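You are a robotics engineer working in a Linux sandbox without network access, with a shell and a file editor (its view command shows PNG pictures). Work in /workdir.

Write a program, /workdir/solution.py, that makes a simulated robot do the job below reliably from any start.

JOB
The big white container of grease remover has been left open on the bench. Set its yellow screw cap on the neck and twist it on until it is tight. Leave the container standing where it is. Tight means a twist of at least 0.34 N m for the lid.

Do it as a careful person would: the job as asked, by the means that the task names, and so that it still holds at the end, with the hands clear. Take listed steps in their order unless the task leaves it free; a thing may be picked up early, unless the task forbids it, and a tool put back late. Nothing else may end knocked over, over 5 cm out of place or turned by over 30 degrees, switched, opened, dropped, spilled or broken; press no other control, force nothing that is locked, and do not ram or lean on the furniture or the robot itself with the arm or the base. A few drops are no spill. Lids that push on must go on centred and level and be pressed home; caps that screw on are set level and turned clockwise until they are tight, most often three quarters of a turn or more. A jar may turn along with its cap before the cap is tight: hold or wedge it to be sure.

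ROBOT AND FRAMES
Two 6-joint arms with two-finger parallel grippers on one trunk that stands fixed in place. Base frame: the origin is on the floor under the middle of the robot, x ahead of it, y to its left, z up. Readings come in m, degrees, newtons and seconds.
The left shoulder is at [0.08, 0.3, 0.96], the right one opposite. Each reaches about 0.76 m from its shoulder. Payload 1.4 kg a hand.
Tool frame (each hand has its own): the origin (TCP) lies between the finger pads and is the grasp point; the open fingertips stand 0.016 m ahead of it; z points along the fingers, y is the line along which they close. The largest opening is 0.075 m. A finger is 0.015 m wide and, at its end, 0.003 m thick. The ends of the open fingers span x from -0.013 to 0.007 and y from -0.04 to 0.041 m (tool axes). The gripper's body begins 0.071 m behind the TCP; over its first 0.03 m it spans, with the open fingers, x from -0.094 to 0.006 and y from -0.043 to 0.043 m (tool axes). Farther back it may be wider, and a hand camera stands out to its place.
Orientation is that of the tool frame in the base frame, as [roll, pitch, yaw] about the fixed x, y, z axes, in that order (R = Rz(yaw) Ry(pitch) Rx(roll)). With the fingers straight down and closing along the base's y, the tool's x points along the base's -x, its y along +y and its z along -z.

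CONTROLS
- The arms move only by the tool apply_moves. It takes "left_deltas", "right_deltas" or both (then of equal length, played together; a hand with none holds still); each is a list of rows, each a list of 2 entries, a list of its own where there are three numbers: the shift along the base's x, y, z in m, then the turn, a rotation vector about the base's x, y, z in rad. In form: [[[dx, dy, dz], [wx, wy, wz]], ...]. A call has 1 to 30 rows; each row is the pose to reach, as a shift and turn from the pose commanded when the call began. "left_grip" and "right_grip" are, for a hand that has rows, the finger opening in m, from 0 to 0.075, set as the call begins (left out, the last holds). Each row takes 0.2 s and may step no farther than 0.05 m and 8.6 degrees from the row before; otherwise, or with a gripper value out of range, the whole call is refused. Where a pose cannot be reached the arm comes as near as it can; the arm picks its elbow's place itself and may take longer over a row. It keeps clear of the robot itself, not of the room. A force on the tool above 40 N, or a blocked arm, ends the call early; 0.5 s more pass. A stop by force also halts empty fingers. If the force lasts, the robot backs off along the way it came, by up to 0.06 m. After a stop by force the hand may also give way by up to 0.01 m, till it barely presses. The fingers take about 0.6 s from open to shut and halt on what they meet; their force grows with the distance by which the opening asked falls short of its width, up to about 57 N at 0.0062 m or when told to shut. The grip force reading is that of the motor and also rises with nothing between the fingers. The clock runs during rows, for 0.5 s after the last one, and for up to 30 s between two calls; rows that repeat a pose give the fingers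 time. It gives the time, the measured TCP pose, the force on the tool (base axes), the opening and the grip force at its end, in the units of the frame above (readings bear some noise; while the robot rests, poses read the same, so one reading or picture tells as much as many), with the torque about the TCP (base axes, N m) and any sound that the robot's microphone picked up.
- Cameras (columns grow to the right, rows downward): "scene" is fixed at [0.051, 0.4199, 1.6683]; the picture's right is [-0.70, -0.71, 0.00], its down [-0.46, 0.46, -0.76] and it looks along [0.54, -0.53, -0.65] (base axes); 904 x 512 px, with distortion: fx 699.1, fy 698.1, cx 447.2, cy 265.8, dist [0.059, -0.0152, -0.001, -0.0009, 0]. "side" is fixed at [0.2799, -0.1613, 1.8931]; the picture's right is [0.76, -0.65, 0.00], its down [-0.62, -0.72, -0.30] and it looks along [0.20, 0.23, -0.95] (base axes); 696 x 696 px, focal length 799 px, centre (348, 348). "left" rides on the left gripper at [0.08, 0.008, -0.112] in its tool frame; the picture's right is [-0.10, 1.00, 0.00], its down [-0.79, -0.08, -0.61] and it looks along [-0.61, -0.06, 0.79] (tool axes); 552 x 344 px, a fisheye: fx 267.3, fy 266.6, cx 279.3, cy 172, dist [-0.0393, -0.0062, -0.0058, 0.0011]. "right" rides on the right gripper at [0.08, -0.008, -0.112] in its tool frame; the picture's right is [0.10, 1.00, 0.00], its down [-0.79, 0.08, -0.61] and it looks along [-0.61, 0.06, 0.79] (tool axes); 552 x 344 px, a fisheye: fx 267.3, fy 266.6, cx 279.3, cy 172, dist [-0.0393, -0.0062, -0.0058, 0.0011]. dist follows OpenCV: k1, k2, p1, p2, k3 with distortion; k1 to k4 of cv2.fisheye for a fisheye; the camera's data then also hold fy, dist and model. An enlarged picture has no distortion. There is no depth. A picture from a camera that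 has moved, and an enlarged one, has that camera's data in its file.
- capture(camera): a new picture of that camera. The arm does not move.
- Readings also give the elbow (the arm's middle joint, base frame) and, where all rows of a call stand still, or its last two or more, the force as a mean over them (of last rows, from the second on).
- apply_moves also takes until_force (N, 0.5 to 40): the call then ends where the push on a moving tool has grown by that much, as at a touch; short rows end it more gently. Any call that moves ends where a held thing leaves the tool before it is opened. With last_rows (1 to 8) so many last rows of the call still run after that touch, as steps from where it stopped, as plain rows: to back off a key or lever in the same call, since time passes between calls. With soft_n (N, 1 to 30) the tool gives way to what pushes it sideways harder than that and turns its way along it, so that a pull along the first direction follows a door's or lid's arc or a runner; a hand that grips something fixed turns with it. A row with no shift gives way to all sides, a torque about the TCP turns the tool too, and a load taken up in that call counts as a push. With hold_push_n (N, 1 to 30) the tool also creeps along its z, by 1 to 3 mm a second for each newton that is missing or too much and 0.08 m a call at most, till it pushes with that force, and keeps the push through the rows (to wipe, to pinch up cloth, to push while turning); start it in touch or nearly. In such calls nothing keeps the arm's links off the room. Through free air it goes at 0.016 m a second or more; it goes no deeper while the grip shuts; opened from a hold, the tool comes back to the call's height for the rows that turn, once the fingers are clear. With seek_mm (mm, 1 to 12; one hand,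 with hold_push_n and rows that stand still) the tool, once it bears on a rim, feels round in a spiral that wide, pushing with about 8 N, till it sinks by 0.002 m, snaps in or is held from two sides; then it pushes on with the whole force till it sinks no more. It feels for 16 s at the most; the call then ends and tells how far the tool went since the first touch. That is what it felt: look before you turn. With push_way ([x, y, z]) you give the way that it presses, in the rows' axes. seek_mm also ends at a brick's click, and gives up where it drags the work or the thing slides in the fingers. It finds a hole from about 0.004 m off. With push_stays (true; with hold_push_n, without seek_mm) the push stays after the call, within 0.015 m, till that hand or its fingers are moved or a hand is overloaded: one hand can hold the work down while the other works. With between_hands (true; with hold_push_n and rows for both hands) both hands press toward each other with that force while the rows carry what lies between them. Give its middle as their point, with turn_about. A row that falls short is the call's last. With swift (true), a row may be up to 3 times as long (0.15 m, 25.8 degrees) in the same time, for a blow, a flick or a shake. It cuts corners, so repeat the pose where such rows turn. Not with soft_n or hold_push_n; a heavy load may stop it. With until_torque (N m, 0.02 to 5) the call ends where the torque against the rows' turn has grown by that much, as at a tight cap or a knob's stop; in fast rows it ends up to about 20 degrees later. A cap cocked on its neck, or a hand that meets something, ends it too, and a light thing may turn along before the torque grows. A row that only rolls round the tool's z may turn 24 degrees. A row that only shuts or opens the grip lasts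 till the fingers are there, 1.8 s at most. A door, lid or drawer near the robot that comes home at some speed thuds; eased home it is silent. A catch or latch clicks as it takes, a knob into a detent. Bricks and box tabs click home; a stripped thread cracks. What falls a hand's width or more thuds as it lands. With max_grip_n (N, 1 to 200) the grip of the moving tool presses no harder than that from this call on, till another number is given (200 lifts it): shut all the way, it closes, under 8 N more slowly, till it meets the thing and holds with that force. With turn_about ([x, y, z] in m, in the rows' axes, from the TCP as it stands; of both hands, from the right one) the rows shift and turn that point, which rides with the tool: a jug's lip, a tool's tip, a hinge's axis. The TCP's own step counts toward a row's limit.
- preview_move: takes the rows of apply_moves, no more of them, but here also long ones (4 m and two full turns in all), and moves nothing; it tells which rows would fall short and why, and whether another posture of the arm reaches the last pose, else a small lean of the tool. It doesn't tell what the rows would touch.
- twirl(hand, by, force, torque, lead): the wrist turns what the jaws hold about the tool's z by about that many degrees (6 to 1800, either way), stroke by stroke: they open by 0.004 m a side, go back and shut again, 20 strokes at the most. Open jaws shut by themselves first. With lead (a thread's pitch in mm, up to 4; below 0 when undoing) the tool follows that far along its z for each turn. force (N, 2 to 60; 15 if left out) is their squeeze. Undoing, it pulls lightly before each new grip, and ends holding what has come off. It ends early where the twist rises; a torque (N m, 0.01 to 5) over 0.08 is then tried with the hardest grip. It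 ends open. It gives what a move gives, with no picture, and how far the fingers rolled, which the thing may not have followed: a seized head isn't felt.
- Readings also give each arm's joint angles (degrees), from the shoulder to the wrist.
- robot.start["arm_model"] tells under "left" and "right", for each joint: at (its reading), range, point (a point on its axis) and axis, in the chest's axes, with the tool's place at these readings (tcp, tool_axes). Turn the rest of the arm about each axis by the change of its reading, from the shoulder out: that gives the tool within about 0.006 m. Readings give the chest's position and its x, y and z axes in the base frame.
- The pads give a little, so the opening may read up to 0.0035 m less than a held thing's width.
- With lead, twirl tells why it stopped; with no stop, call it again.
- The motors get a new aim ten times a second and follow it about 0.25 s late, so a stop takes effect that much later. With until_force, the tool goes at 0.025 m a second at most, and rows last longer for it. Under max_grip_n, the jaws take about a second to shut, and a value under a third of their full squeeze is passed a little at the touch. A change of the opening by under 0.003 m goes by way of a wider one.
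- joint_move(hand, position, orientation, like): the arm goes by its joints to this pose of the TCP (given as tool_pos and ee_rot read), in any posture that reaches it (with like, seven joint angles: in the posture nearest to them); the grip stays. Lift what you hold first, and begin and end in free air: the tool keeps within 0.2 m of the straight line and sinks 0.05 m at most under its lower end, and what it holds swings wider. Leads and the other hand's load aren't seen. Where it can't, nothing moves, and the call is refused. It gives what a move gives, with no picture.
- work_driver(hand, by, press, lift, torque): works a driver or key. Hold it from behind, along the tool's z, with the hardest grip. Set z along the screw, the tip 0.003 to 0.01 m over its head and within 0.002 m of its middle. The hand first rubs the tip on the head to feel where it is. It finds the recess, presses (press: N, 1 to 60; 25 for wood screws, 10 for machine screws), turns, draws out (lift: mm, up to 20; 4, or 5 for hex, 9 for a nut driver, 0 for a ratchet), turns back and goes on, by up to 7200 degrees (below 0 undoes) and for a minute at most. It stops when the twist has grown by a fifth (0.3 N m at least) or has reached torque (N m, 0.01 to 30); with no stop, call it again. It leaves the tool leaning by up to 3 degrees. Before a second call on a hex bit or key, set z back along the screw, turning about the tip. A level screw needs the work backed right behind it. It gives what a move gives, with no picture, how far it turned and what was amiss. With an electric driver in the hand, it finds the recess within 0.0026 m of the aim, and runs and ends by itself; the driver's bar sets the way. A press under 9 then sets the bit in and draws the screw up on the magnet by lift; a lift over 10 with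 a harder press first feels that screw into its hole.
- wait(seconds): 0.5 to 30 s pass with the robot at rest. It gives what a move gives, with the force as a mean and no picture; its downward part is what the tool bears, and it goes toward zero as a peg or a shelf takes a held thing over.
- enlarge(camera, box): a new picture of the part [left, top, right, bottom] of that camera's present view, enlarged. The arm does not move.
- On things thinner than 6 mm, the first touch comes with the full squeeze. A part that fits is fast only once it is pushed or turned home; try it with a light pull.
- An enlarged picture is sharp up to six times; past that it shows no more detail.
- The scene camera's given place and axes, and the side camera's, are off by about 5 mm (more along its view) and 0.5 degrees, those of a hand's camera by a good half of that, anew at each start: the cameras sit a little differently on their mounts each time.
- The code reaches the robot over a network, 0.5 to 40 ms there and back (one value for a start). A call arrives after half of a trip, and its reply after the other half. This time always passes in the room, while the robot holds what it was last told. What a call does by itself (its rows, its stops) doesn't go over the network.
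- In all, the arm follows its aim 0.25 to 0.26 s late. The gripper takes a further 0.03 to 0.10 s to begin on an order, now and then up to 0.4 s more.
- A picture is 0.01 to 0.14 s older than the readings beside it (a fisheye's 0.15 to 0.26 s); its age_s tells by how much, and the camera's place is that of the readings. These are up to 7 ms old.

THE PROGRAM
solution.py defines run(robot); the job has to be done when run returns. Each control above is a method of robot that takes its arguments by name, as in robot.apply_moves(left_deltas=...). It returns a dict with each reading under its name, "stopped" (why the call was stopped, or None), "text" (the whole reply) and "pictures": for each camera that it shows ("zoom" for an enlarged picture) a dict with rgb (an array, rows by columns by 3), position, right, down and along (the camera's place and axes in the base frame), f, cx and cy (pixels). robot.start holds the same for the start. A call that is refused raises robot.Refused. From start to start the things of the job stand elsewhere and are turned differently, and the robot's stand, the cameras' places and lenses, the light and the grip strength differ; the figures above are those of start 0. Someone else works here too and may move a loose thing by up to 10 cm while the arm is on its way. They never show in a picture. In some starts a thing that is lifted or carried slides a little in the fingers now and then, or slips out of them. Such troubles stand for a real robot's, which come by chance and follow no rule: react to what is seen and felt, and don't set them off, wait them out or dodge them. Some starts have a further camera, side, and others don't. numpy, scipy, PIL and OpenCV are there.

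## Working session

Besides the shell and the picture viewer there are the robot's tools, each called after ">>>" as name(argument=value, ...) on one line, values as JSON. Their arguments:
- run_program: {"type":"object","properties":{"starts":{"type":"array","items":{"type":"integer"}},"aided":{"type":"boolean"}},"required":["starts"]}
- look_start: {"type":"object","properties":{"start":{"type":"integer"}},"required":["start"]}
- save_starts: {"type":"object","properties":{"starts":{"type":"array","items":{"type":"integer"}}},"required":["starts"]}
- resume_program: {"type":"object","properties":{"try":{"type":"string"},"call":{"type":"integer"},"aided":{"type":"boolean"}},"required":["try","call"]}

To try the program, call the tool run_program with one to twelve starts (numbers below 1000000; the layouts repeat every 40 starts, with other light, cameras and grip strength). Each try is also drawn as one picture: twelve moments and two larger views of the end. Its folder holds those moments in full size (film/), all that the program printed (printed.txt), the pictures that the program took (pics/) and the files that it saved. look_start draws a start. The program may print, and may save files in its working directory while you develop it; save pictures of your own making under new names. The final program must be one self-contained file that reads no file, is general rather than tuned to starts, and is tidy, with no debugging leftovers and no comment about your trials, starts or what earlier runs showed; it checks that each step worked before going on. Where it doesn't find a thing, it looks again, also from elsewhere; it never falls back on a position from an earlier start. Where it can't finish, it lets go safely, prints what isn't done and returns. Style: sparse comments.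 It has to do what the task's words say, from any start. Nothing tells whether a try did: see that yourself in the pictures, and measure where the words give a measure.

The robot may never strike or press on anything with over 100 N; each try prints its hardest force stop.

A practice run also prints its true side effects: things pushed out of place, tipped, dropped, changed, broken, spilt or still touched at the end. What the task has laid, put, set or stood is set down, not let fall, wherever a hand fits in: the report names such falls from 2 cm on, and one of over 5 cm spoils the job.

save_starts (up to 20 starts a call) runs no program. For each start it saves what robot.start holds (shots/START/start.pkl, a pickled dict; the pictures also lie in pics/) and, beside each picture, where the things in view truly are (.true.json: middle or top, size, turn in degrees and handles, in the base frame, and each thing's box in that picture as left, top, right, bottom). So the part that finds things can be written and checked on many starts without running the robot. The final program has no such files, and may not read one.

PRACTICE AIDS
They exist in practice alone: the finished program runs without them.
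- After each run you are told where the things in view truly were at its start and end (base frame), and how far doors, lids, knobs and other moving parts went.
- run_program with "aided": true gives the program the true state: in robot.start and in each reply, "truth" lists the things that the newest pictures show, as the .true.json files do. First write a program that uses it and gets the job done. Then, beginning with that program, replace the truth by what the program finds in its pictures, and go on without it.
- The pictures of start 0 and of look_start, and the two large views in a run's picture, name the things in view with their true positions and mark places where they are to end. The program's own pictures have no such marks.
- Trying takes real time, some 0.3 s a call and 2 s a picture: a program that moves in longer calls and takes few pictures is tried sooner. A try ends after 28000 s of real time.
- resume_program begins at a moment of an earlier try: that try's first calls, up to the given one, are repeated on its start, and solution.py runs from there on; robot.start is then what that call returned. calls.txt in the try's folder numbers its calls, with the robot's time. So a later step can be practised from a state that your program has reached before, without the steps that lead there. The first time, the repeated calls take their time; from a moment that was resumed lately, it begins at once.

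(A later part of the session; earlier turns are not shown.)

```bash
cd /workdir; sed -n '/plan left/,$p' runs/020_start5/printed.txt | sed -n '/calibrate left/,$p' | cut -c1-200 | head -150 | sed 's/ jug\[0.754 0.102\] y78.0 t0//'
```

```text
  > calibrate left [  1.   17.3 -21.2] [-1.7  1.6 -0.7  2.2 -0.8 -0.6] [-0.6  0.   0.1 -0.8  0.1]
t56 l n5 [0.561  0.0399 0.8757] [-1.5 22.8 -2.4] F[-5  3  2] Mz0.05 w74.9 lid [0.588 0.053 0.811] y-70.0 t0  
  > own left True 0.96 [0.588  0.0624 0.8091] d [ 23.4   6.9 -48.5] tilt [-0.7 -0.1] 
  > calibrate left [-0.9 -7.1  1.9] [-1.4  1.5 -1.4  3.3 -1.9 -0.9] [-0.1  0.1 -0.  -0.4  0.1]
t59 l n7 [0.5785 0.0469 0.8327] [-0.6 -1.1 -2.9] F[-4  2  5] Mz0.03 w74.9 lid [0.588 0.053 0.811] y-70.0 t0  
t60 l n1 [0.5787 0.0467 0.8311] [-0.4 -1.  -2.9] F[0 0 0] Mz-0.07 w74.9 lid [0.588 0.053 0.811] y-70.0 t0  
t61 l n1 [0.5803 0.0474 0.8319] [-0.2 -1.2 -3. ] F[-3  0  3] Mz0.02 w45.8 lid [0.588 0.05 0.811] y-71.0 t0  
t63 l n7 [0.5794 0.0507 0.9421] [ 0.1 -1.1 -2.8] F[ 1 -2  0] Mz0.07 w45.8 lid [0.586 0.053 0.92] y-71.0 t0  
  > own left True 0.83 [0.5848 0.0562 0.9244] d [-2.6 -0.8 -1. ] tilt [-1.1 -1.5] 
t68 l n13 [0.6676 0.1169 1.1391] [-15.2  -0.8  -0.9] F[ 5 -2  1] Mz0.05 w45.8 lid rel[-80 17 42] y-86.0 t1  
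  > own left True 0.85 [0.6709 0.1273 1.1203] d [-3.1 -0.  -1.1] tilt [ 0.1 -1.8] 
  > neck right [0.7533 0.1022 1.0711] [0.0004 0.0012 1.    ] 0.96
  > moved 0.00032779950834637843
  > held True [0.52 0.29] [-80.   16.4  43.6] tilt [-1. -1.] 1.4 err 0.4 surprise [ 2.1 -8.2 -5.7] 1.0 lid rel[-80 17 42] y-86.0 t1
t71 l n5 [0.7496 0.0989 1.1513] [-15.7  -2.4  -2.1] F[-15   3  -5] Mz0.06 w45.8 lid rel[-1 -1 24] y-86.0 t3  
  > held True [0.4  0.56] [-1.  1. 34.] tilt [3.  0.4] 3.0 err 0.3 surprise [ -1.    0.3 -10.7] 3.8 lid rel[-2 -1 41] y-87.0 t2
t74 l n1 [0.7512 0.097  1.1251] [-15.4  -1.8  -1.2] F[13 -4  1] Mz0.01 w45.8 lid rel[2 0 47] y-86.0 t2  
  > held True [0.54 0.61] [ 3.  -0.1 33.1] tilt [0.3 0.7] 0.8 err 0.3 surprise [1.1 1.  8.1] 0.8 lid rel[3 0 33] y-86.0 t1
t76 l n1 [0.7482 0.0971 1.1309] [-15.4  -3.1  -0.7] F[ 8 -3  2] Mz-0.01 w45.8 lid rel[1 0 32] y-86.0 t1  
  > held True [0.53 0.62] [ 0.9  0.5 31.6] tilt [0.  0.3] 0.3 err 0.3 surprise [0.4 0.4 0.9] 0.1 lid rel[1 0 32] y-86.0 t1
t78 l n2 [0.748  0.0959 1.1224] [-15.5  -4.1  -0.7] F[10 -2  4] Mz-0.01 w45.8 lid rel[1 -1 24] y-86.0 t2  
t81 l n14 [0.746  0.0966 1.1207] [-15.4  -0.2  -0.1] F[-12   3  -4] Mz0.03 w45.8 lid rel[-3 -1 24] y-86.0 t2  
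t82 l n2 [0.7467 0.0974 1.1221] [-15.3  -5.2  -0.6] F[ 2 -1  1] Mz0.02 w45.8 lid rel[0 -2 24] y-86.0 t3  
  > held True [0.55 0.62] [ 0.1 -1.6 24. ] tilt [-2.4  0.8] 2.5 err 0.3 surprise [ 0.2 -1.5  0.9] 0.4 lid rel[0 -2 24] y-86.0 t3
t85 l n2 [0.7463 0.0955 1.1425] [-15.7  -3.9  -0.5] F[-15   4  -5] Mz0.00 w45.8 lid rel[-1 -3 45] y-87.0 t2  
  > own left True 0.84 [0.7495 0.1083 1.1211] d [-2.8 -0.3 -0.9] tilt [-2.6 -2.1] 
t87 l n1 [0.7513 0.0906 1.1277] [-15.2  -1.3  -2.5] F[-16   6  -4] Mz-0.01 w45.8 lid rel[2 -6 29] y-86.0 t2  
  > held True [0.49 0.6 ] [ 2.  -5.4 32.1] tilt [1.1 1.5] 1.9 err 0.3 surprise [ 1.6 -5.8 -6.7] 2.2 lid rel[2 -6 32] y-86.0 t2
t89 l n1 [0.7486 0.0949 1.1279] [-15.7  -1.9  -0.7] F[12 -4  3] Mz0.04 w45.8 lid rel[-1 -5 35] y-87.0 t1  
  > held True [0.51 0.62] [-0.3 -5.  25.4] tilt [ 1.3 -0.2] 1.3 err 0.3 surprise [-0.1 -4.2 -1.3] 0.8 lid rel[-1 -5 26] y-87.0 t1
t91 l n1 [0.7481 0.1007 1.1312] [-15.6  -2.8  -0.8] F[12 -4  3] Mz0.09 w45.8 lid rel[0 0 32] y-87.0 t1  
  > held True [0.53 0.62] [ 0.1  0.6 31.3] tilt [0.1 0.3] 0.3 err 0.3 surprise [0.6 0.1 0.2] 0.2 lid rel[0 0 32] y-87.0 t1
t94 l n2 [0.7471 0.0992 1.1157] [-15.6  -2.7  -0.8] F[10 -3  2] Mz0.02 w45.8 lid rel[0 0 17] y-87.0 t1  
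t97 l n13 [0.7466 0.1007 1.121 ] [-15.5   0.2  -0.7] F[-8  1 -2] Mz0.05 w45.8 lid rel[-3 1 24] y-86.0 t2  
t98 l n2 [0.7478 0.099  1.1067] [-15.5  -2.7  -0.3] F[12 -3  2] Mz0.04 w45.8 lid rel[0 0 7] y-87.0 t0  
  > held True [0.5  0.61] [0.6 0.3 7.3] tilt [ 0.1 -0.3] 0.3 err 0.3 surprise [0.8 1.3 0.3] 0.0 lid rel[0 0 7] y-87.0 t0
  > checkpoint seated call 116
t101 l n1 [0.7478 0.099  1.1065] [-15.5  -2.7  -0.4] F[12 -3  2] Mz0.01 w45.8 lid rel[0 0 7] y-87.0 t0  
t102 l n1 [0.7479 0.0993 1.1071] [-15.5  -2.9  -0.4] F[ 8 -3  2] Mz0.01 w74.9 lid rel[0 0 7] y-87.0 t0  
  > own left True 0.51 [0.7513 0.1111 1.086 ] d [-2.  -0.5 -1.3] tilt [-0.5 -2.1] 
  > stroke 9.713774197723312 -15.901561224314221 -40.28622580227669
t104 l n1 [0.7444 0.1002 1.1079] [-15.1  -2.1   0.7] F[ 8 -2  1] Mz-0.02 w74.9 lid rel[0 0 7] y-87.0 t0  
t105 l n2 [0.7432 0.0982 1.1085] [-21.5  -2.    1.5] F[-3  0 -1] Mz0.02 w74.9 lid rel[0 0 7] y-87.0 t0  
t106 l n2 [0.7437 0.0994 1.1097] [-27.5  -1.9   2.2] F[-7  1 -1] Mz0.08 w74.9 lid rel[0 0 7] y-87.0 t0  
t107 l n2 [0.7461 0.0992 1.1097] [-33.4  -1.4   2.7] F[-12   2  -2] Mz0.03 w74.9 lid rel[0 0 7] y-87.0 t0  
t108 l n2 [0.7467 0.0991 1.1032] [-39.6  -1.    3.2] F[-17   2  -4] Mz0.05 w74.9 lid rel[0 0 7] y-87.0 t0  
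  > idle [np.float64(0.02), np.float64(0.08), np.float64(0.03), np.float64(0.05)]
  > own left True 0.48 [0.7513 0.1116 1.0858] d [ 2.   0.7 -0.3] tilt [ 1.9 -3.6] 
t112 l n10 [0.7421 0.0983 1.1082] [10.1 -2.7 -1.7] F[-16   6  -4] Mz-0.02 w74.9 lid rel[0 0 7] y-87.0 t0  
  > own left True 0.64 [0.7551 0.1088 1.084 ] d [ 5.5 -1.7 -7.3] tilt [-1.5 -1.7] 
t115 l n1 [0.746  0.0974 1.1059] [10.2 -3.  -1.5] F[-16   7  -3] Mz0.01 w74.9 lid rel[0 0 7] y-87.0 t0  
t116 l n1 [0.7465 0.0966 1.1061] [10.7 -2.9 -1.1] F[2 0 3] Mz-0.05 w46.4 lid rel[0 0 7] y-87.0 t0  
t117 l n1 [0.7458 0.0999 1.0908] [ 5.7 -0.7  0.7] F[13 -6  2] Mz0.11 w46.4 lid rel[1 0 8] y-92.0 t0 jug[0.755 0.102] y78.0 t0  
t118 l n2 [0.7441 0.1009 1.1079] [-0.7 -2.3  0.2] F[10 -5  2] Mz0.13 w46.4 lid rel[0 0 7] y-98.0 t0 jug[0.755 0.102] y78.0 t0  
t119 l n2 [0.7439 0.1007 1.1082] [-6.8 -2.3  0.7] F[ 7 -2  1] Mz0.04 w46.4 lid rel[1 0 7] y-104.0 t0 jug[0.755 0.102] y78.0 t0  
t120 l n1 [0.7457 0.0989 1.1074] [-13.   -2.1   1.3] F[ 4 -2  2] Mz0.05 w46.4 lid rel[2 -1 8] y-111.0 t1 jug[0.756 0.102] y78.0 t1  
t120 l n1 [0.7461 0.1008 1.1067] [-18.9  -1.8   1.9] F[-16   4  -3] Mz0.11 w46.4 lid rel[2 -1 8] y-117.0 t1 jug[0.756 0.102] y78.0 t1  
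t121 l n1 [0.7456 0.1004 1.1064] [-25.2  -0.8   2.5] F[-18   4  -4] Mz0.12 w46.4 lid rel[1 -1 8] y-123.0 t1 jug[0.756 0.102] y78.0 t1  
t122 l n1 [0.7458 0.0995 1.1062] [-31.6  -0.    3.1] F[-16   5  -3] Mz0.07 w46.4 lid rel[1 -1 7] y-129.0 t1 jug[0.756 0.102] y78.0 t1  
t123 l n1 [0.7455 0.1001 1.1173] [-37.6  -0.8   4.4] F[-16   3  -4] Mz0.07 w46.4 lid rel[0 0 7] y-135.0 t0 jug[0.755 0.102] y78.0 t0  
t124 l n1 [0.7471 0.1007 1.1062] [-39.2   0.6   3.9] F[-13   2  -3] Mz-0.02 w46.4 lid rel[-1 0 7] y-137.0 t0 jug[0.755 0.102] y78.0 t0  
t124 l n1 [0.7478 0.1007 1.107 ] [-39.2   0.5   3.8] F[-11   2  -3] Mz0.11 w46.4 lid rel[0 0 7] y-137.0 t0 jug[0.755 0.102] y78.0 t0  
t125 l n1 [0.7495 0.1001 1.0995] [-39.2   0.9   3.7] F[ 7 -2  1] Mz-0.02 w74.9 lid rel[0 0 7] y-137.0 t0 jug[0.755 0.102] y78.0 t0  
  > own left True 0.51 [0.7528 0.1098 1.0863] d [ 3.2 -1.8  5.6] tilt [ 1.9 -3.5] 
t129 l n10 [0.7453 0.0962 1.1063] [10.1 -2.9 -1.7] F[-15   7  -4] Mz-0.03 w74.9 lid rel[0 0 7] y-137.0 t0 jug[0.755 0.102] y78.0 t0  
  > own left True 0.57 [0.7561 0.1088 1.0837] d [ 3.8  0.3 -2.3] tilt [-1.5 -1.1] 
t131 l n1 [0.7477 0.0971 1.1073] [10.4 -2.9 -1.9] F[-14   6  -3] Mz-0.01 w74.9 lid rel[0 0 7] y-137.0 t0 jug[0.755 0.102] y78.0 t0  
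t133 l n1 [0.749  0.098  1.0964] [10.8 -2.2 -1.6] F[ 0 -1  1] Mz0.03 w46.1 lid rel[0 0 7] y-137.0 t0 jug[0.755 0.102] y78.0 t0  
t134 l n1 [0.7486 0.1005 1.0887] [ 5.6 -0.7 -0.3] F[14 -7  2] Mz0.11 w46.1 lid rel[1 0 7] y-142.0 t0 jug[0.755 0.102] y78.0 t0  
t135 l n2 [0.7473 0.1002 1.0981] [-0.5 -1.5 -0.2] F[ 8 -3  1] Mz0.05 w46.1 lid rel[1 0 7] y-148.0 t0 jug[0.755 0.102] y78.0 t0  
t136 l n2 [0.7473 0.0999 1.0985] [-6.6 -1.3  0.4] F[ 9 -4  1] Mz0.12 w46.1 lid rel[1 0 7] y-155.0 t1 jug[0.756 0.102] y78.0 t1  
t137 l n2 [0.7476 0.0993 1.0986] [-12.7  -1.    1.1] F[ 6 -3  0] Mz0.10 w46.1 lid rel[1 -1 7] y-161.0 t1 jug[0.756 0.102] y78.0 t1  
t138 l n2 [0.7483 0.0994 1.0971] [-19.   -0.1   1.8] F[-18   5  -5] Mz0.10 w46.1 lid rel[2 -1 7] y-167.0 t1 jug[0.756 0.102] y78.0 t1  
t138 l n1 [0.7479 0.0985 1.0969] [-25.3   0.2   2.6] F[-14   3  -5] Mz0.10 w46.1 lid rel[2 -1 7] y-173.0 t1 jug[0.756 0.102] y78.0 t1  
t139 l n1 [0.7488 0.0987 1.0967] [-31.5   0.8   3.1] F[-15   3  -5] Mz0.13 w46.1 lid rel[2 -1 7] y-180.0 t1 jug[0.756 0.102] y78.0 t1  
t140 l n1 [0.7497 0.0981 1.1069] [-37.6   0.1   4.4] F[1 0 0] Mz0.09 w46.1 lid rel[0 0 7] y174.0 t1 jug[0.756 0.102] y78.0 t0  
t141 l n1 [0.7497 0.0998 1.1179] [-38.9  -0.9   5.5] F[-15   2  -4] Mz0.03 w46.1 lid rel[0 0 6] y173.0 t0 jug[0.755 0.102] y78.0 t0  
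t142 l n1 [0.7528 0.1001 1.0993] [-38.9   1.    4.3] F[ 4 -2  0] Mz0.06 w46.1 lid rel[0 0 6] y172.0 t0 jug[0.755 0.102] y78.0 t0  
t143 l n1 [0.7519 0.1003 1.1073] [-38.9   0.2   5. ] F[-5  1 -2] Mz0.07 w74.9 lid rel[0 0 6] y172.0 t0 jug[0.755 0.102] y78.0 t0  
  > own left True 0.57 [0.7566 0.1106 1.0868] d [ 3.8 -0.5 -1.6] tilt [ 2.6 -3.9] 
t146 l n10 [0.7473 0.0963 1.0948] [10.  -1.9 -1.3] F[-14   7  -5] Mz-0.08 w74.9 lid rel[0 0 6] y172.0 t0 jug[0.755 0.102] y78.0 t0  
  > own left True 0.52 [0.7565 0.1089 1.0831] d [ 2.8  0.5 -7.9] tilt [-2. -1.] 
t149 l n1 [0.7496 0.095  1.089 ] [10.  -1.9 -1.1] F[13 -5  3] Mz-0.05 w74.9 lid rel[0 0 6] y172.0 t0 jug[0.755 0.102] y78.0 t0  
t150 l n1 [0.7495 0.0973 1.0882] [10.6 -2.1 -2.9] F[-6  3  0] Mz-0.15 w46.1 lid rel[1 0 6] y171.0 t0  
t151 l n1 [0.7501 0.0996 1.0826] [ 6.  -1.  -2.1] F[17 -7 -1] Mz0.33 w46.1 lid rel[0 0 6] y167.0 t0 jug[0.757 0.104] y74.0 t0  
t152 l n2 [0.7508 0.1023 1.0904] [ 3.4 -1.8 -2.2] F[ 1 -1  0] Mz0.36 w46.1 lid rel[0 0 6] y164.0 t0 jug[0.757 0.104] y73.0 t0  
t153 l n1 [0.7501 0.1014 1.0912] [ 0.1 -1.8 -1.9] F[12 -5  0] Mz0.33 w46.1 lid rel[0 0 6] y161.0 t0 jug[0.757 0.105] y70.0 t0  
t154 l n1 [0.7514 0.1036 1.0916] [-2.6 -1.4 -1.5] F[16 -7  0] Mz0.44 w46.1 lid rel[0 0 6] y158.0 t0 jug[0.758 0.106] y68.0 t0  
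t154 l n1 [0.7519 0.1031 1.0917] [-5.6 -1.4 -1.3] F[12 -5  0] Mz0.40 w46.1 lid rel[0 0 6] y155.0 t0 jug[0.759 0.106] y66.0 t0  
t155 l n1 [0.7519 0.1027 1.0913] [-8.7 -1.  -0.8] F[ 0 -1 -2] Mz0.33 w46.1 lid rel[0 0 6] y152.0 t0 jug[0.76 0.107] y63.0 t0  
t156 l n1 [0.7525 0.1027 1.092 ] [-11.4  -1.1  -0.6] F[ 4 -2 -2] Mz0.33 w46.1 lid rel[0 0 6] y150.0 t0 jug[0.761 0.107] y61.0 t0  
t157 l n1 [0.7522 0.1028 1.0917] [-14.7  -0.4  -0.2] F[-2 -1 -2] Mz0.29 w46.1 lid rel[0 0 6] y146.0 t0 jug[0.76 0.107] y59.0 t0  
t158 l n1 [0.7516 0.1039 1.0915] [-17.4   0.3   0.1] F[-11   2  -6] Mz0.34 w46.1 lid rel[0 0 6] y144.0 t0 jug[0.759 0.107] y56.0 t0  
t158 l n1 [0.7522 0.101  1.0901] [-21.   -0.7   0.7] F[10 -2  5] Mz0.16 w46.1 lid rel[0 0 6] y140.0 t0 jug[0.76 0.107] y55.0 t0  
t159 l n1 [0.7525 0.1021 1.0895] [-23.5  -0.5   0.9] F[-10   2   0] Mz0.33 w46.1 lid rel[0 0 6] y137.0 t0 jug[0.761 0.107] y53.0 t0  
t160 l n1 [0.7539 0.1026 1.0892] [-26.5  -0.2   1.2] F[-15   3   0] Mz0.43 w46.1 lid rel[0 0 6] y134.0 t0 jug[0.762 0.107] y50.0 t0  
t160 l n1 [0.7557 0.1027 1.0902] [-29.2   0.2   1.6] F[ 4 -1 -1] Mz0.33 w46.1 lid rel[0 0 6] y132.0 t0 jug[0.763 0.108] y48.0 t0  
t161 l n1 [0.7564 0.1028 1.0895] [-32.1   0.5   1.8] F[-16   2   0] Mz0.32 w46.1 lid rel[0 0 6] y129.0 t0 jug[0.763 0.107] y46.0 t0  
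t162 l n1 [0.7571 0.1027 1.0997] [-35.1  -0.4   2.7] F[-14   1  -1] Mz0.16 w46.1 lid rel[0 1 6] y126.0 t0 jug[0.762 0.106] y45.0 t0  
t163 l n1 [0.7577 0.101  1.1136] [-36.8  -1.9   3.9] F[-12   1   0] Mz0.18 w46.1 lid rel[-2 0 7] y124.0 t1 jug[0.76 0.105] y43.0 t1  
t164 l n1 [0.7619 0.1017 1.0934] [-36.6  -0.7   2.4] F[12 -3  0] Mz0.12 w45.8 lid rel[0 0 6] y123.0 t0 jug[0.761 0.106] y44.0 t0  
t165 l n1 [0.7598 0.1015 1.1039] [-37.   -1.4   3.4] F[13 -2  2] Mz0.05 w74.9 lid rel[0 0 6] y123.0 t0 jug[0.761 0.106] y44.0 t0  
```

```bash
cd /workdir; ls; wc -l src/*.py dev/*.py; ls runs
```

```text
dev
pics
runs
shots
solution.py
src
start0
    92 src/10_base.py
    91 src/20_view.py
    74 src/30_neck.py
    61 src/35_jug.py
   147 src/40_cap.py
   232 src/50_arm.py
    65 src/60_room.py
   147 src/70_plan.py
   289 src/80_job.py
   119 dev/40_cap_old.py
    16 dev/V.py
    12 dev/build.py
    47 dev/capfit0.py
    24 dev/common.py
    25 dev/e1.py
    18 dev/e10.py
    20 dev/e2.py
    32 dev/e3.py
    18 dev/e4.py
    15 dev/e5.py
    18 dev/e6.py
    16 dev/e7.py
    20 dev/e8.py
    17 dev/e9.py
   113 dev/hooks.py
    41 dev/kin.py
     1 dev/m14.py
    12 dev/mont.py
    25 dev/obs0.py
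    10 dev/summ.py
    17 dev/t1.py
    17 dev/t10.py
    23 dev/t11.py
    11 dev/t2.py
     9 dev/t3.py
    20 dev/t4.py
    17 dev/t5.py
    12 dev/t6.py
     8 dev/t7.py
    11 dev/t8.py
    23 dev/t9.py
    44 dev/x1.py
    23 dev/xarm.py
    49 dev/xhand.py
    54 dev/xlib.py
  2155 total
003_start0
004_start14
005_start14
005_start43
006_start14
006_start43
007_start14
008_start14
010_start14
011_start14
012_start14
013_start14
014_start14
015_start14
016_start14
017_start14
018_start14
018_start5
018_start9
019_start14
020_start5
020_start9
```

```bash
cd /workdir; cat src/10_base.py src/20_view.py src/30_neck.py src/35_jug.py
```

```text
"""Screw the yellow cap onto the grease remover container.

The neck is too high and far for a grip from above, so the cap is held from the side. The hand
camera then hangs below the fingers, which is why the cap is first set down near the bench's edge.
The free hand's camera watches the neck while the cap is seated; it is then turned stroke by stroke.
"""
import cv2
import numpy as np
from scipy.ndimage import map_coordinates, maximum_filter
from scipy.optimize import least_squares
from scipy.spatial import ConvexHull
from scipy.spatial.transform import Rotation

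UP = np.array([0.0, 0.0, 1.0])
BENCH_Z = 0.80
MOUTH_Z = BENCH_Z + 0.271
NECK_RADIUS = 0.021
CAP_RADIUS = 0.024
CAP_HEIGHT = 0.022
CAP_ON_BENCH = BENCH_Z + CAP_HEIGHT / 2
CAP_ON_THREAD = 0.023  # the cap's middle above the mouth where it first meets the thread
CAP_SEATED = 0.007  # and where it has slid down over it
WIDE_OPEN = 0.075
GRIP_FORCE = 45
TIGHT = 0.34


class Trouble(Exception):
    """The job cannot go on."""


class Setback(Exception):
    """A step went wrong; it is worth looking again and starting over."""


def norm(v):
    return np.linalg.norm(v, axis=-1)


def unit(v):
    return v / (norm(v)[..., None] + 1e-12)


def rot(vector):
    return Rotation.from_rotvec(vector).as_matrix()


def rotvec(matrix):
    return Rotation.from_matrix(matrix.reshape(-1, 3, 3)).as_rotvec().reshape(matrix.shape[:-1])


def turn_between(a, b):
    axis = np.cross(a, b)
    return rot(unit(axis) * np.arctan2(norm(axis), a @ b))


def angle_between(a, b):
    return np.degrees(np.arctan2(norm(np.cross(a, b)), a @ b))


def heading(degrees):
    angle = np.radians(degrees)
    return np.stack([np.cos(angle), np.sin(angle), np.zeros_like(angle)], -1)


def bearing(vector):
    return np.degrees(np.arctan2(vector[..., 1], vector[..., 0]))


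def tool_axes(yaw, pitch):
    """Fingers along the heading yaw, dipped by pitch, closing level, camera below."""
    yaw, dip = np.broadcast_arrays(yaw, np.radians(pitch))
    z = heading(yaw) * np.cos(dip)[..., None] - UP * np.sin(dip)[..., None]
    y = heading(yaw + 90)
    return np.stack([np.cross(y, z), y, z], -1)


def grid(*values):
    return [column.ravel() for column in np.meshgrid(*values, indexing="ij")]


def circle(axis, count):
    u = unit(np.cross(axis, [0.0, 1.0, 0.0] if abs(axis[1]) < 0.9 else [1.0, 0.0, 0.0]))
    a = np.linspace(0, 2 * np.pi, count, endpoint=False)[:, None]
    return np.cos(a) * u + np.sin(a) * np.cross(axis, u)


def tipped(axis, lean):
    """The axis leant by two small angles."""
    return unit(axis + lean @ circle(axis, 4)[:2])


class View:
    """A picture and the camera that took it."""

    def __init__(self, picture, on_hand=False):
        self.rgb = np.asarray(picture["rgb"])
        self.pos = np.array(picture["position"], float)
        self.axes = Rotation.from_matrix(np.column_stack([picture[k] for k in ("right", "down", "along")])).as_matrix()
        self.focal = np.array([picture["f"], picture.get("fy", picture["f"])], float)
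        self.centre = np.array([picture["cx"], picture["cy"]], float)
        self.dist = picture.get("dist")
        self.fisheye = picture.get("model") == "fisheye"
        self.size = np.array(self.rgb.shape[1::-1])
        self.angle_sd = 3.0 if on_hand else 0.5
        self.edge_maps, self.patches = {}, None

    def moved(self, turn, shift):
        self.pos, self.axes = turn @ self.pos + shift, turn @ self.axes
        return self

    def project(self, points):
        d = (np.asarray(points) - self.pos) @ self.axes
        k = self.dist
        if self.fisheye:
            t = np.arctan2(norm(d[..., :2]), d[..., 2])[..., None]
            t = np.minimum(t, 1.4)
            xy = unit(d[..., :2]) * t * (1 + k[0] * t**2 + k[1] * t**4 + k[2] * t**6 + k[3] * t**8)
        else:
            xy = d[..., :2] / np.maximum(d[..., 2:], 1e-3)
            if k is not None:
                r = np.minimum((xy**2).sum(-1, keepdims=True), 2.0)
                skew = np.array([k[3], k[2]])
                xy = xy * (1 + k[0] * r + k[1] * r**2 + k[4] * r**3 + 2 * (xy @ skew)[..., None]) + r * skew
        return self.centre + self.focal * xy

    def rays(self, pixels):
        xy = (np.asarray(pixels, float) - self.centre) / self.focal
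        if self.dist is not None:
            undistort = cv2.fisheye.undistortPoints if self.fisheye else cv2.undistortPoints
            xy = undistort(xy.reshape(-1, 1, 2), np.eye(3), np.array(self.dist, float)).reshape(xy.shape)
        return unit(np.concatenate([xy, np.ones_like(xy[..., :1])], -1) @ self.axes.T)

    def on_level(self, pixels, z):
        ray = self.rays(pixels)
        return self.pos + ray * (z - self.pos[2]) / np.minimum(ray[..., 2:], -1e-3)

    def inside(self, pixels, margin=0):
        return ((pixels >= margin) & (pixels <= self.size - 1 - margin)).all(-1)

    def pixel_size(self, point):
        uv = self.project(point + 0.001 * circle(unit(point - self.pos), 4))
        return 0.004 / max(norm(uv[:2] - uv[2:]).sum(), 0.4)

    def grey(self, blur):
        return cv2.GaussianBlur(self.rgb.mean(2, dtype=np.float32), (0, 0), blur)

    def edges(self, blur):
        """The way that brightness rises at each pixel, of a length near 1 at any clear edge."""
        if blur not in self.edge_maps:
            slope = np.dstack(np.gradient(np.log(self.grey(blur) + 25))[::-1])
            self.edge_maps[blur] = slope / (norm(slope)[..., None] + 0.03 / blur)
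        return self.edge_maps[blur]


def nearest(image, pixels):
    at = np.clip(np.rint(pixels), 0, np.array(image.shape[1::-1]) - 1).astype(int)
    return image[at[..., 1], at[..., 0]]


def sample(image, pixels):
    return map_coordinates(image, [pixels[..., 1], pixels[..., 0]], order=1, mode="nearest")


def peak_offsets(response, steps):
    """Centre of the highest peak in each row, and its height."""
    top = response.max(1, keepdims=True)
    near = np.abs(steps - steps[response.argmax(1)][:, None]) <= 3
    weight = np.maximum(response - 0.5 * top, 0) * near + 1e-12
    return (weight * steps).sum(1) / weight.sum(1), top[:, 0]


def convex_hull(pixels):
    return cv2.convexHull(pixels.astype(np.float32))[:, 0].astype(float)


def along_hull(hull, spacing):
    """Evenly spaced pixels round a convex hull, and its outward normals there."""
    sides = np.roll(hull, -1, 0) - hull
    run = np.r_[0, np.cumsum(norm(sides))]
    at = np.arange(0, run[-1], spacing)
    k = np.searchsorted(run, at, "right") - 1
    return hull[k] + unit(sides[k]) * (at - run[k])[:, None], unit(sides[k])[:, ::-1] * [1, -1]
def wall_depth(view, centre):
    """How far down the neck's flaring inner wall shows from this view."""
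    return np.interp(unit(view.pos - centre)[..., 2], [0.55, 0.92], [0.0132, 0.0095])


def neck_outline(view, centre, axis, wall, count=120):
    """Pixels and outward normals of the rim and of the inner wall's lower edge, for one centre or
    many; which of them show, and which have the dark mouth on their inner side."""
    ring = circle(axis, count)
    sight = unit(view.pos - centre)
    near = unit(np.cross(axis, np.cross(sight, axis))) @ ring.T
    wall = np.asarray(wall)[..., None]
    pixels, normals = [], []
    for middle in (centre, centre - wall * axis):
        uv = view.project(middle[..., None, :] + NECK_RADIUS * ring)
        normal = unit(np.roll(uv, -1, -2) - np.roll(uv, 1, -2))[..., ::-1] * [-1, 1]
        pixels.append(uv)
        normals.append(normal)
    rise = np.clip(sight @ axis, 0.1, 1)[..., None]
    hidden = np.minimum(0.9, 0.15 + wall * np.sqrt(1 - rise**2) / rise / (2 * NECK_RADIUS))
    every = np.ones(near.shape, bool)
    return (np.concatenate(pixels, -2), np.concatenate(normals, -2),
            np.concatenate([every, near < -hidden], -1), np.concatenate([near > 0.1, every], -1))


def neck_likeness(view, centres, blur):
    uv, normals, seen, dark = neck_outline(view, centres, UP, wall_depth(view, centres), 28)
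    along = (nearest(view.edges(blur), uv) * normals).sum(-1) * view.inside(uv)
    return (np.where(dark, along, 0.5 * np.abs(along)) * seen).sum(-1) / seen.sum(-1)


def fit_neck(view, guess, reach, free_tilt=False):
    """Middle and axis of the neck's mouth as this view has them, and the share of its outline found."""
    pixel = view.pixel_size(guess)
    sight = unit(guess - view.pos)
    blur = max(1.0, 0.0009 / pixel)
    span = np.arange(-reach, reach, 0.9 * blur * pixel)
    starts = guess + np.stack(np.meshgrid(span, span), -1).reshape(-1, 2) @ circle(sight, 4)[:2]
    start = starts[neck_likeness(view, starts, blur).argmax()]
    grey = np.log(view.grey(1.0) + 25)
    wall = wall_depth(view, start)
    spread = np.r_[[np.radians(5.0 if free_tilt else 0.05)] * 2, 0.001, 0.03]
    x = np.zeros(6)

    def outline(y):
        return neck_outline(view, start + y[:3], tipped(UP, y[3:5]), wall + y[5])

    for window in (0.003, 0.002, 0.0012, 0.0008):
        uv, normals, seen, dark = outline(x)
        steps = np.arange(-1, 1.001, 0.05) * max(window / pixel, 2.5)
        slope = np.gradient(sample(grey, uv[:, None] + steps[:, None] * normals[:, None]), steps, axis=1)
        offset, strength = peak_offsets(np.where(dark[:, None], slope, np.abs(slope)), steps)
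        found = uv + offset[:, None] * normals
        weight = seen * view.inside(uv) * np.clip(strength / 0.02, 0, 1)

        def misfit(y):
            return ((found - outline(y)[0]) * normals).sum(1) * pixel / 0.0002

        x = least_squares(lambda y: np.r_[misfit(y) * weight, np.r_[y[3:], y[:3] @ sight] / spread], x, max_nfev=15,
                          x_scale=[0.001] * 3 + [0.03] * 2 + [0.001], loss=data_loss(len(uv))).x
    good = (np.abs(misfit(x)) < max(2.0, pixel / 0.0003)) & (weight > 0.3)
    return start + x[:3], tipped(UP, x[3:5]), good[seen].mean()


def data_loss(count):
    """A soft L1 loss on the first residuals and a square one on the priors after them."""
    def loss(z):
        root = np.sqrt(1 + z[:count])
        rho = np.array([z, np.ones_like(z), np.zeros_like(z)])
        rho[:, :count] = 2 * (root - 1), 1 / root, -0.5 / root**3
        return rho
    return loss


def rounded_level(z, back, front, half_width, corner):
    ring = circle(UP, 24)
    side = np.sign(ring.round(6) + 1e-9)
    x = np.where(side[:, 0] > 0, front - corner, back + corner)
    return np.column_stack([x, side[:, 1] * (half_width - corner), np.full(24, z - MOUTH_Z + BENCH_Z)]) + corner * ring


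JUG_PARTS = [
    np.vstack([rounded_level(0.004, -0.089, 0.089, 0.061, 0.022), rounded_level(0.122, -0.091, 0.091, 0.063, 0.024)]),
    np.vstack([rounded_level(0.1, -0.091, 0.035, 0.063, 0.024), rounded_level(0.207, -0.088, 0.035, 0.061, 0.022),
               rounded_level(0.232, -0.06, 0.03, 0.052, 0.012), rounded_level(0.254, -0.024, 0.024, 0.024, 0.024)]),
    np.vstack([rounded_level(0.12, 0.068, 0.09, 0.011, 0.01), rounded_level(0.218, 0.066, 0.088, 0.011, 0.01),
               rounded_level(0.243, 0.02, 0.066, 0.011, 0.01)]),
    np.vstack([rounded_level(z, -0.021, 0.021, 0.021, 0.021) for z in (0.25, 0.271)]),
]
YAWS = np.arange(0, 360, 6)


def jug_outline(view, mouth, yaw):
    """Pixels and outward normals along the container's silhouette, its handle at the heading yaw."""
    turn = rot(UP * np.radians(yaw))
    outlines = [along_hull(convex_hull(view.project(mouth + part @ turn.T)), 0.005 / view.pixel_size(mouth)) for part in JUG_PARTS]
    pixels, normals = map(np.vstack, zip(*outlines))
    depth = np.array([(pixels @ normal.T - (edge * normal).sum(1)).max(1) for edge, normal in outlines])
    shown = depth.min(0) > -1.0
    return pixels[shown], normals[shown]


def silhouette_likeness(view, mouth, yaw):
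    uv, normals = jug_outline(view, mouth, yaw)
    pixel = view.pixel_size(mouth)
    across = uv[:, None] + np.linspace(-0.004, 0.004, 5)[:, None] / pixel * normals[:, None]
    fall = -(nearest(view.edges(1.2), across) * normals[:, None]).sum(-1)
    return ((np.maximum(fall, -0.4 * fall) ** 2).max(1) * view.inside(uv)).mean()


def pale_shoulder(view, mouth):
    """Share of the surface round the neck that is as pale as the container."""
    toward = unit((view.pos - mouth) * [1, 1, 0])
    ring = circle(UP, 36)
    ring = ring[ring @ toward > -0.2]
    points = mouth + np.vstack([0.028 * ring - 0.018 * UP, 0.04 * ring - 0.028 * UP])
    colours = nearest(view.rgb, view.project(points)).astype(float)
    return np.mean((colours.min(1) > 1.05 * np.median(view.rgb[::8, ::8])) & (np.ptp(colours, axis=1) < 0.25 * colours.max(1)))


def jug_sightings(view, low, high):
    """Places in a box of the bench where this view may show the container:
    (score, mouth, likeness at each of YAWS), the best first."""
    grid = np.stack(np.meshgrid(np.arange(low[0], high[0], 0.0025), np.arange(low[1], high[1], 0.0025), MOUTH_Z), -1)[:, :, 0]
    blur = round(max(1.0, 0.0014 / view.pixel_size(grid.mean((0, 1)))), 1)
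    likeness = np.array([neck_likeness(view, row, blur) for row in grid])
    peaks = (likeness == maximum_filter(likeness, 9)) & (likeness > 0.15)
    ranked = sorted(((like * pale_shoulder(view, mouth), *mouth) for like, mouth in zip(likeness[peaks], grid[peaks])), reverse=True)
    sightings = []
    for like, *mouth in ranked[:4]:
        by_yaw = np.array([silhouette_likeness(view, np.array(mouth), yaw) for yaw in YAWS])
        sightings.append((np.sqrt(like * by_yaw.max()), np.array(mouth), by_yaw))
    return sorted(sightings, key=lambda sighting: -sighting[0])
```

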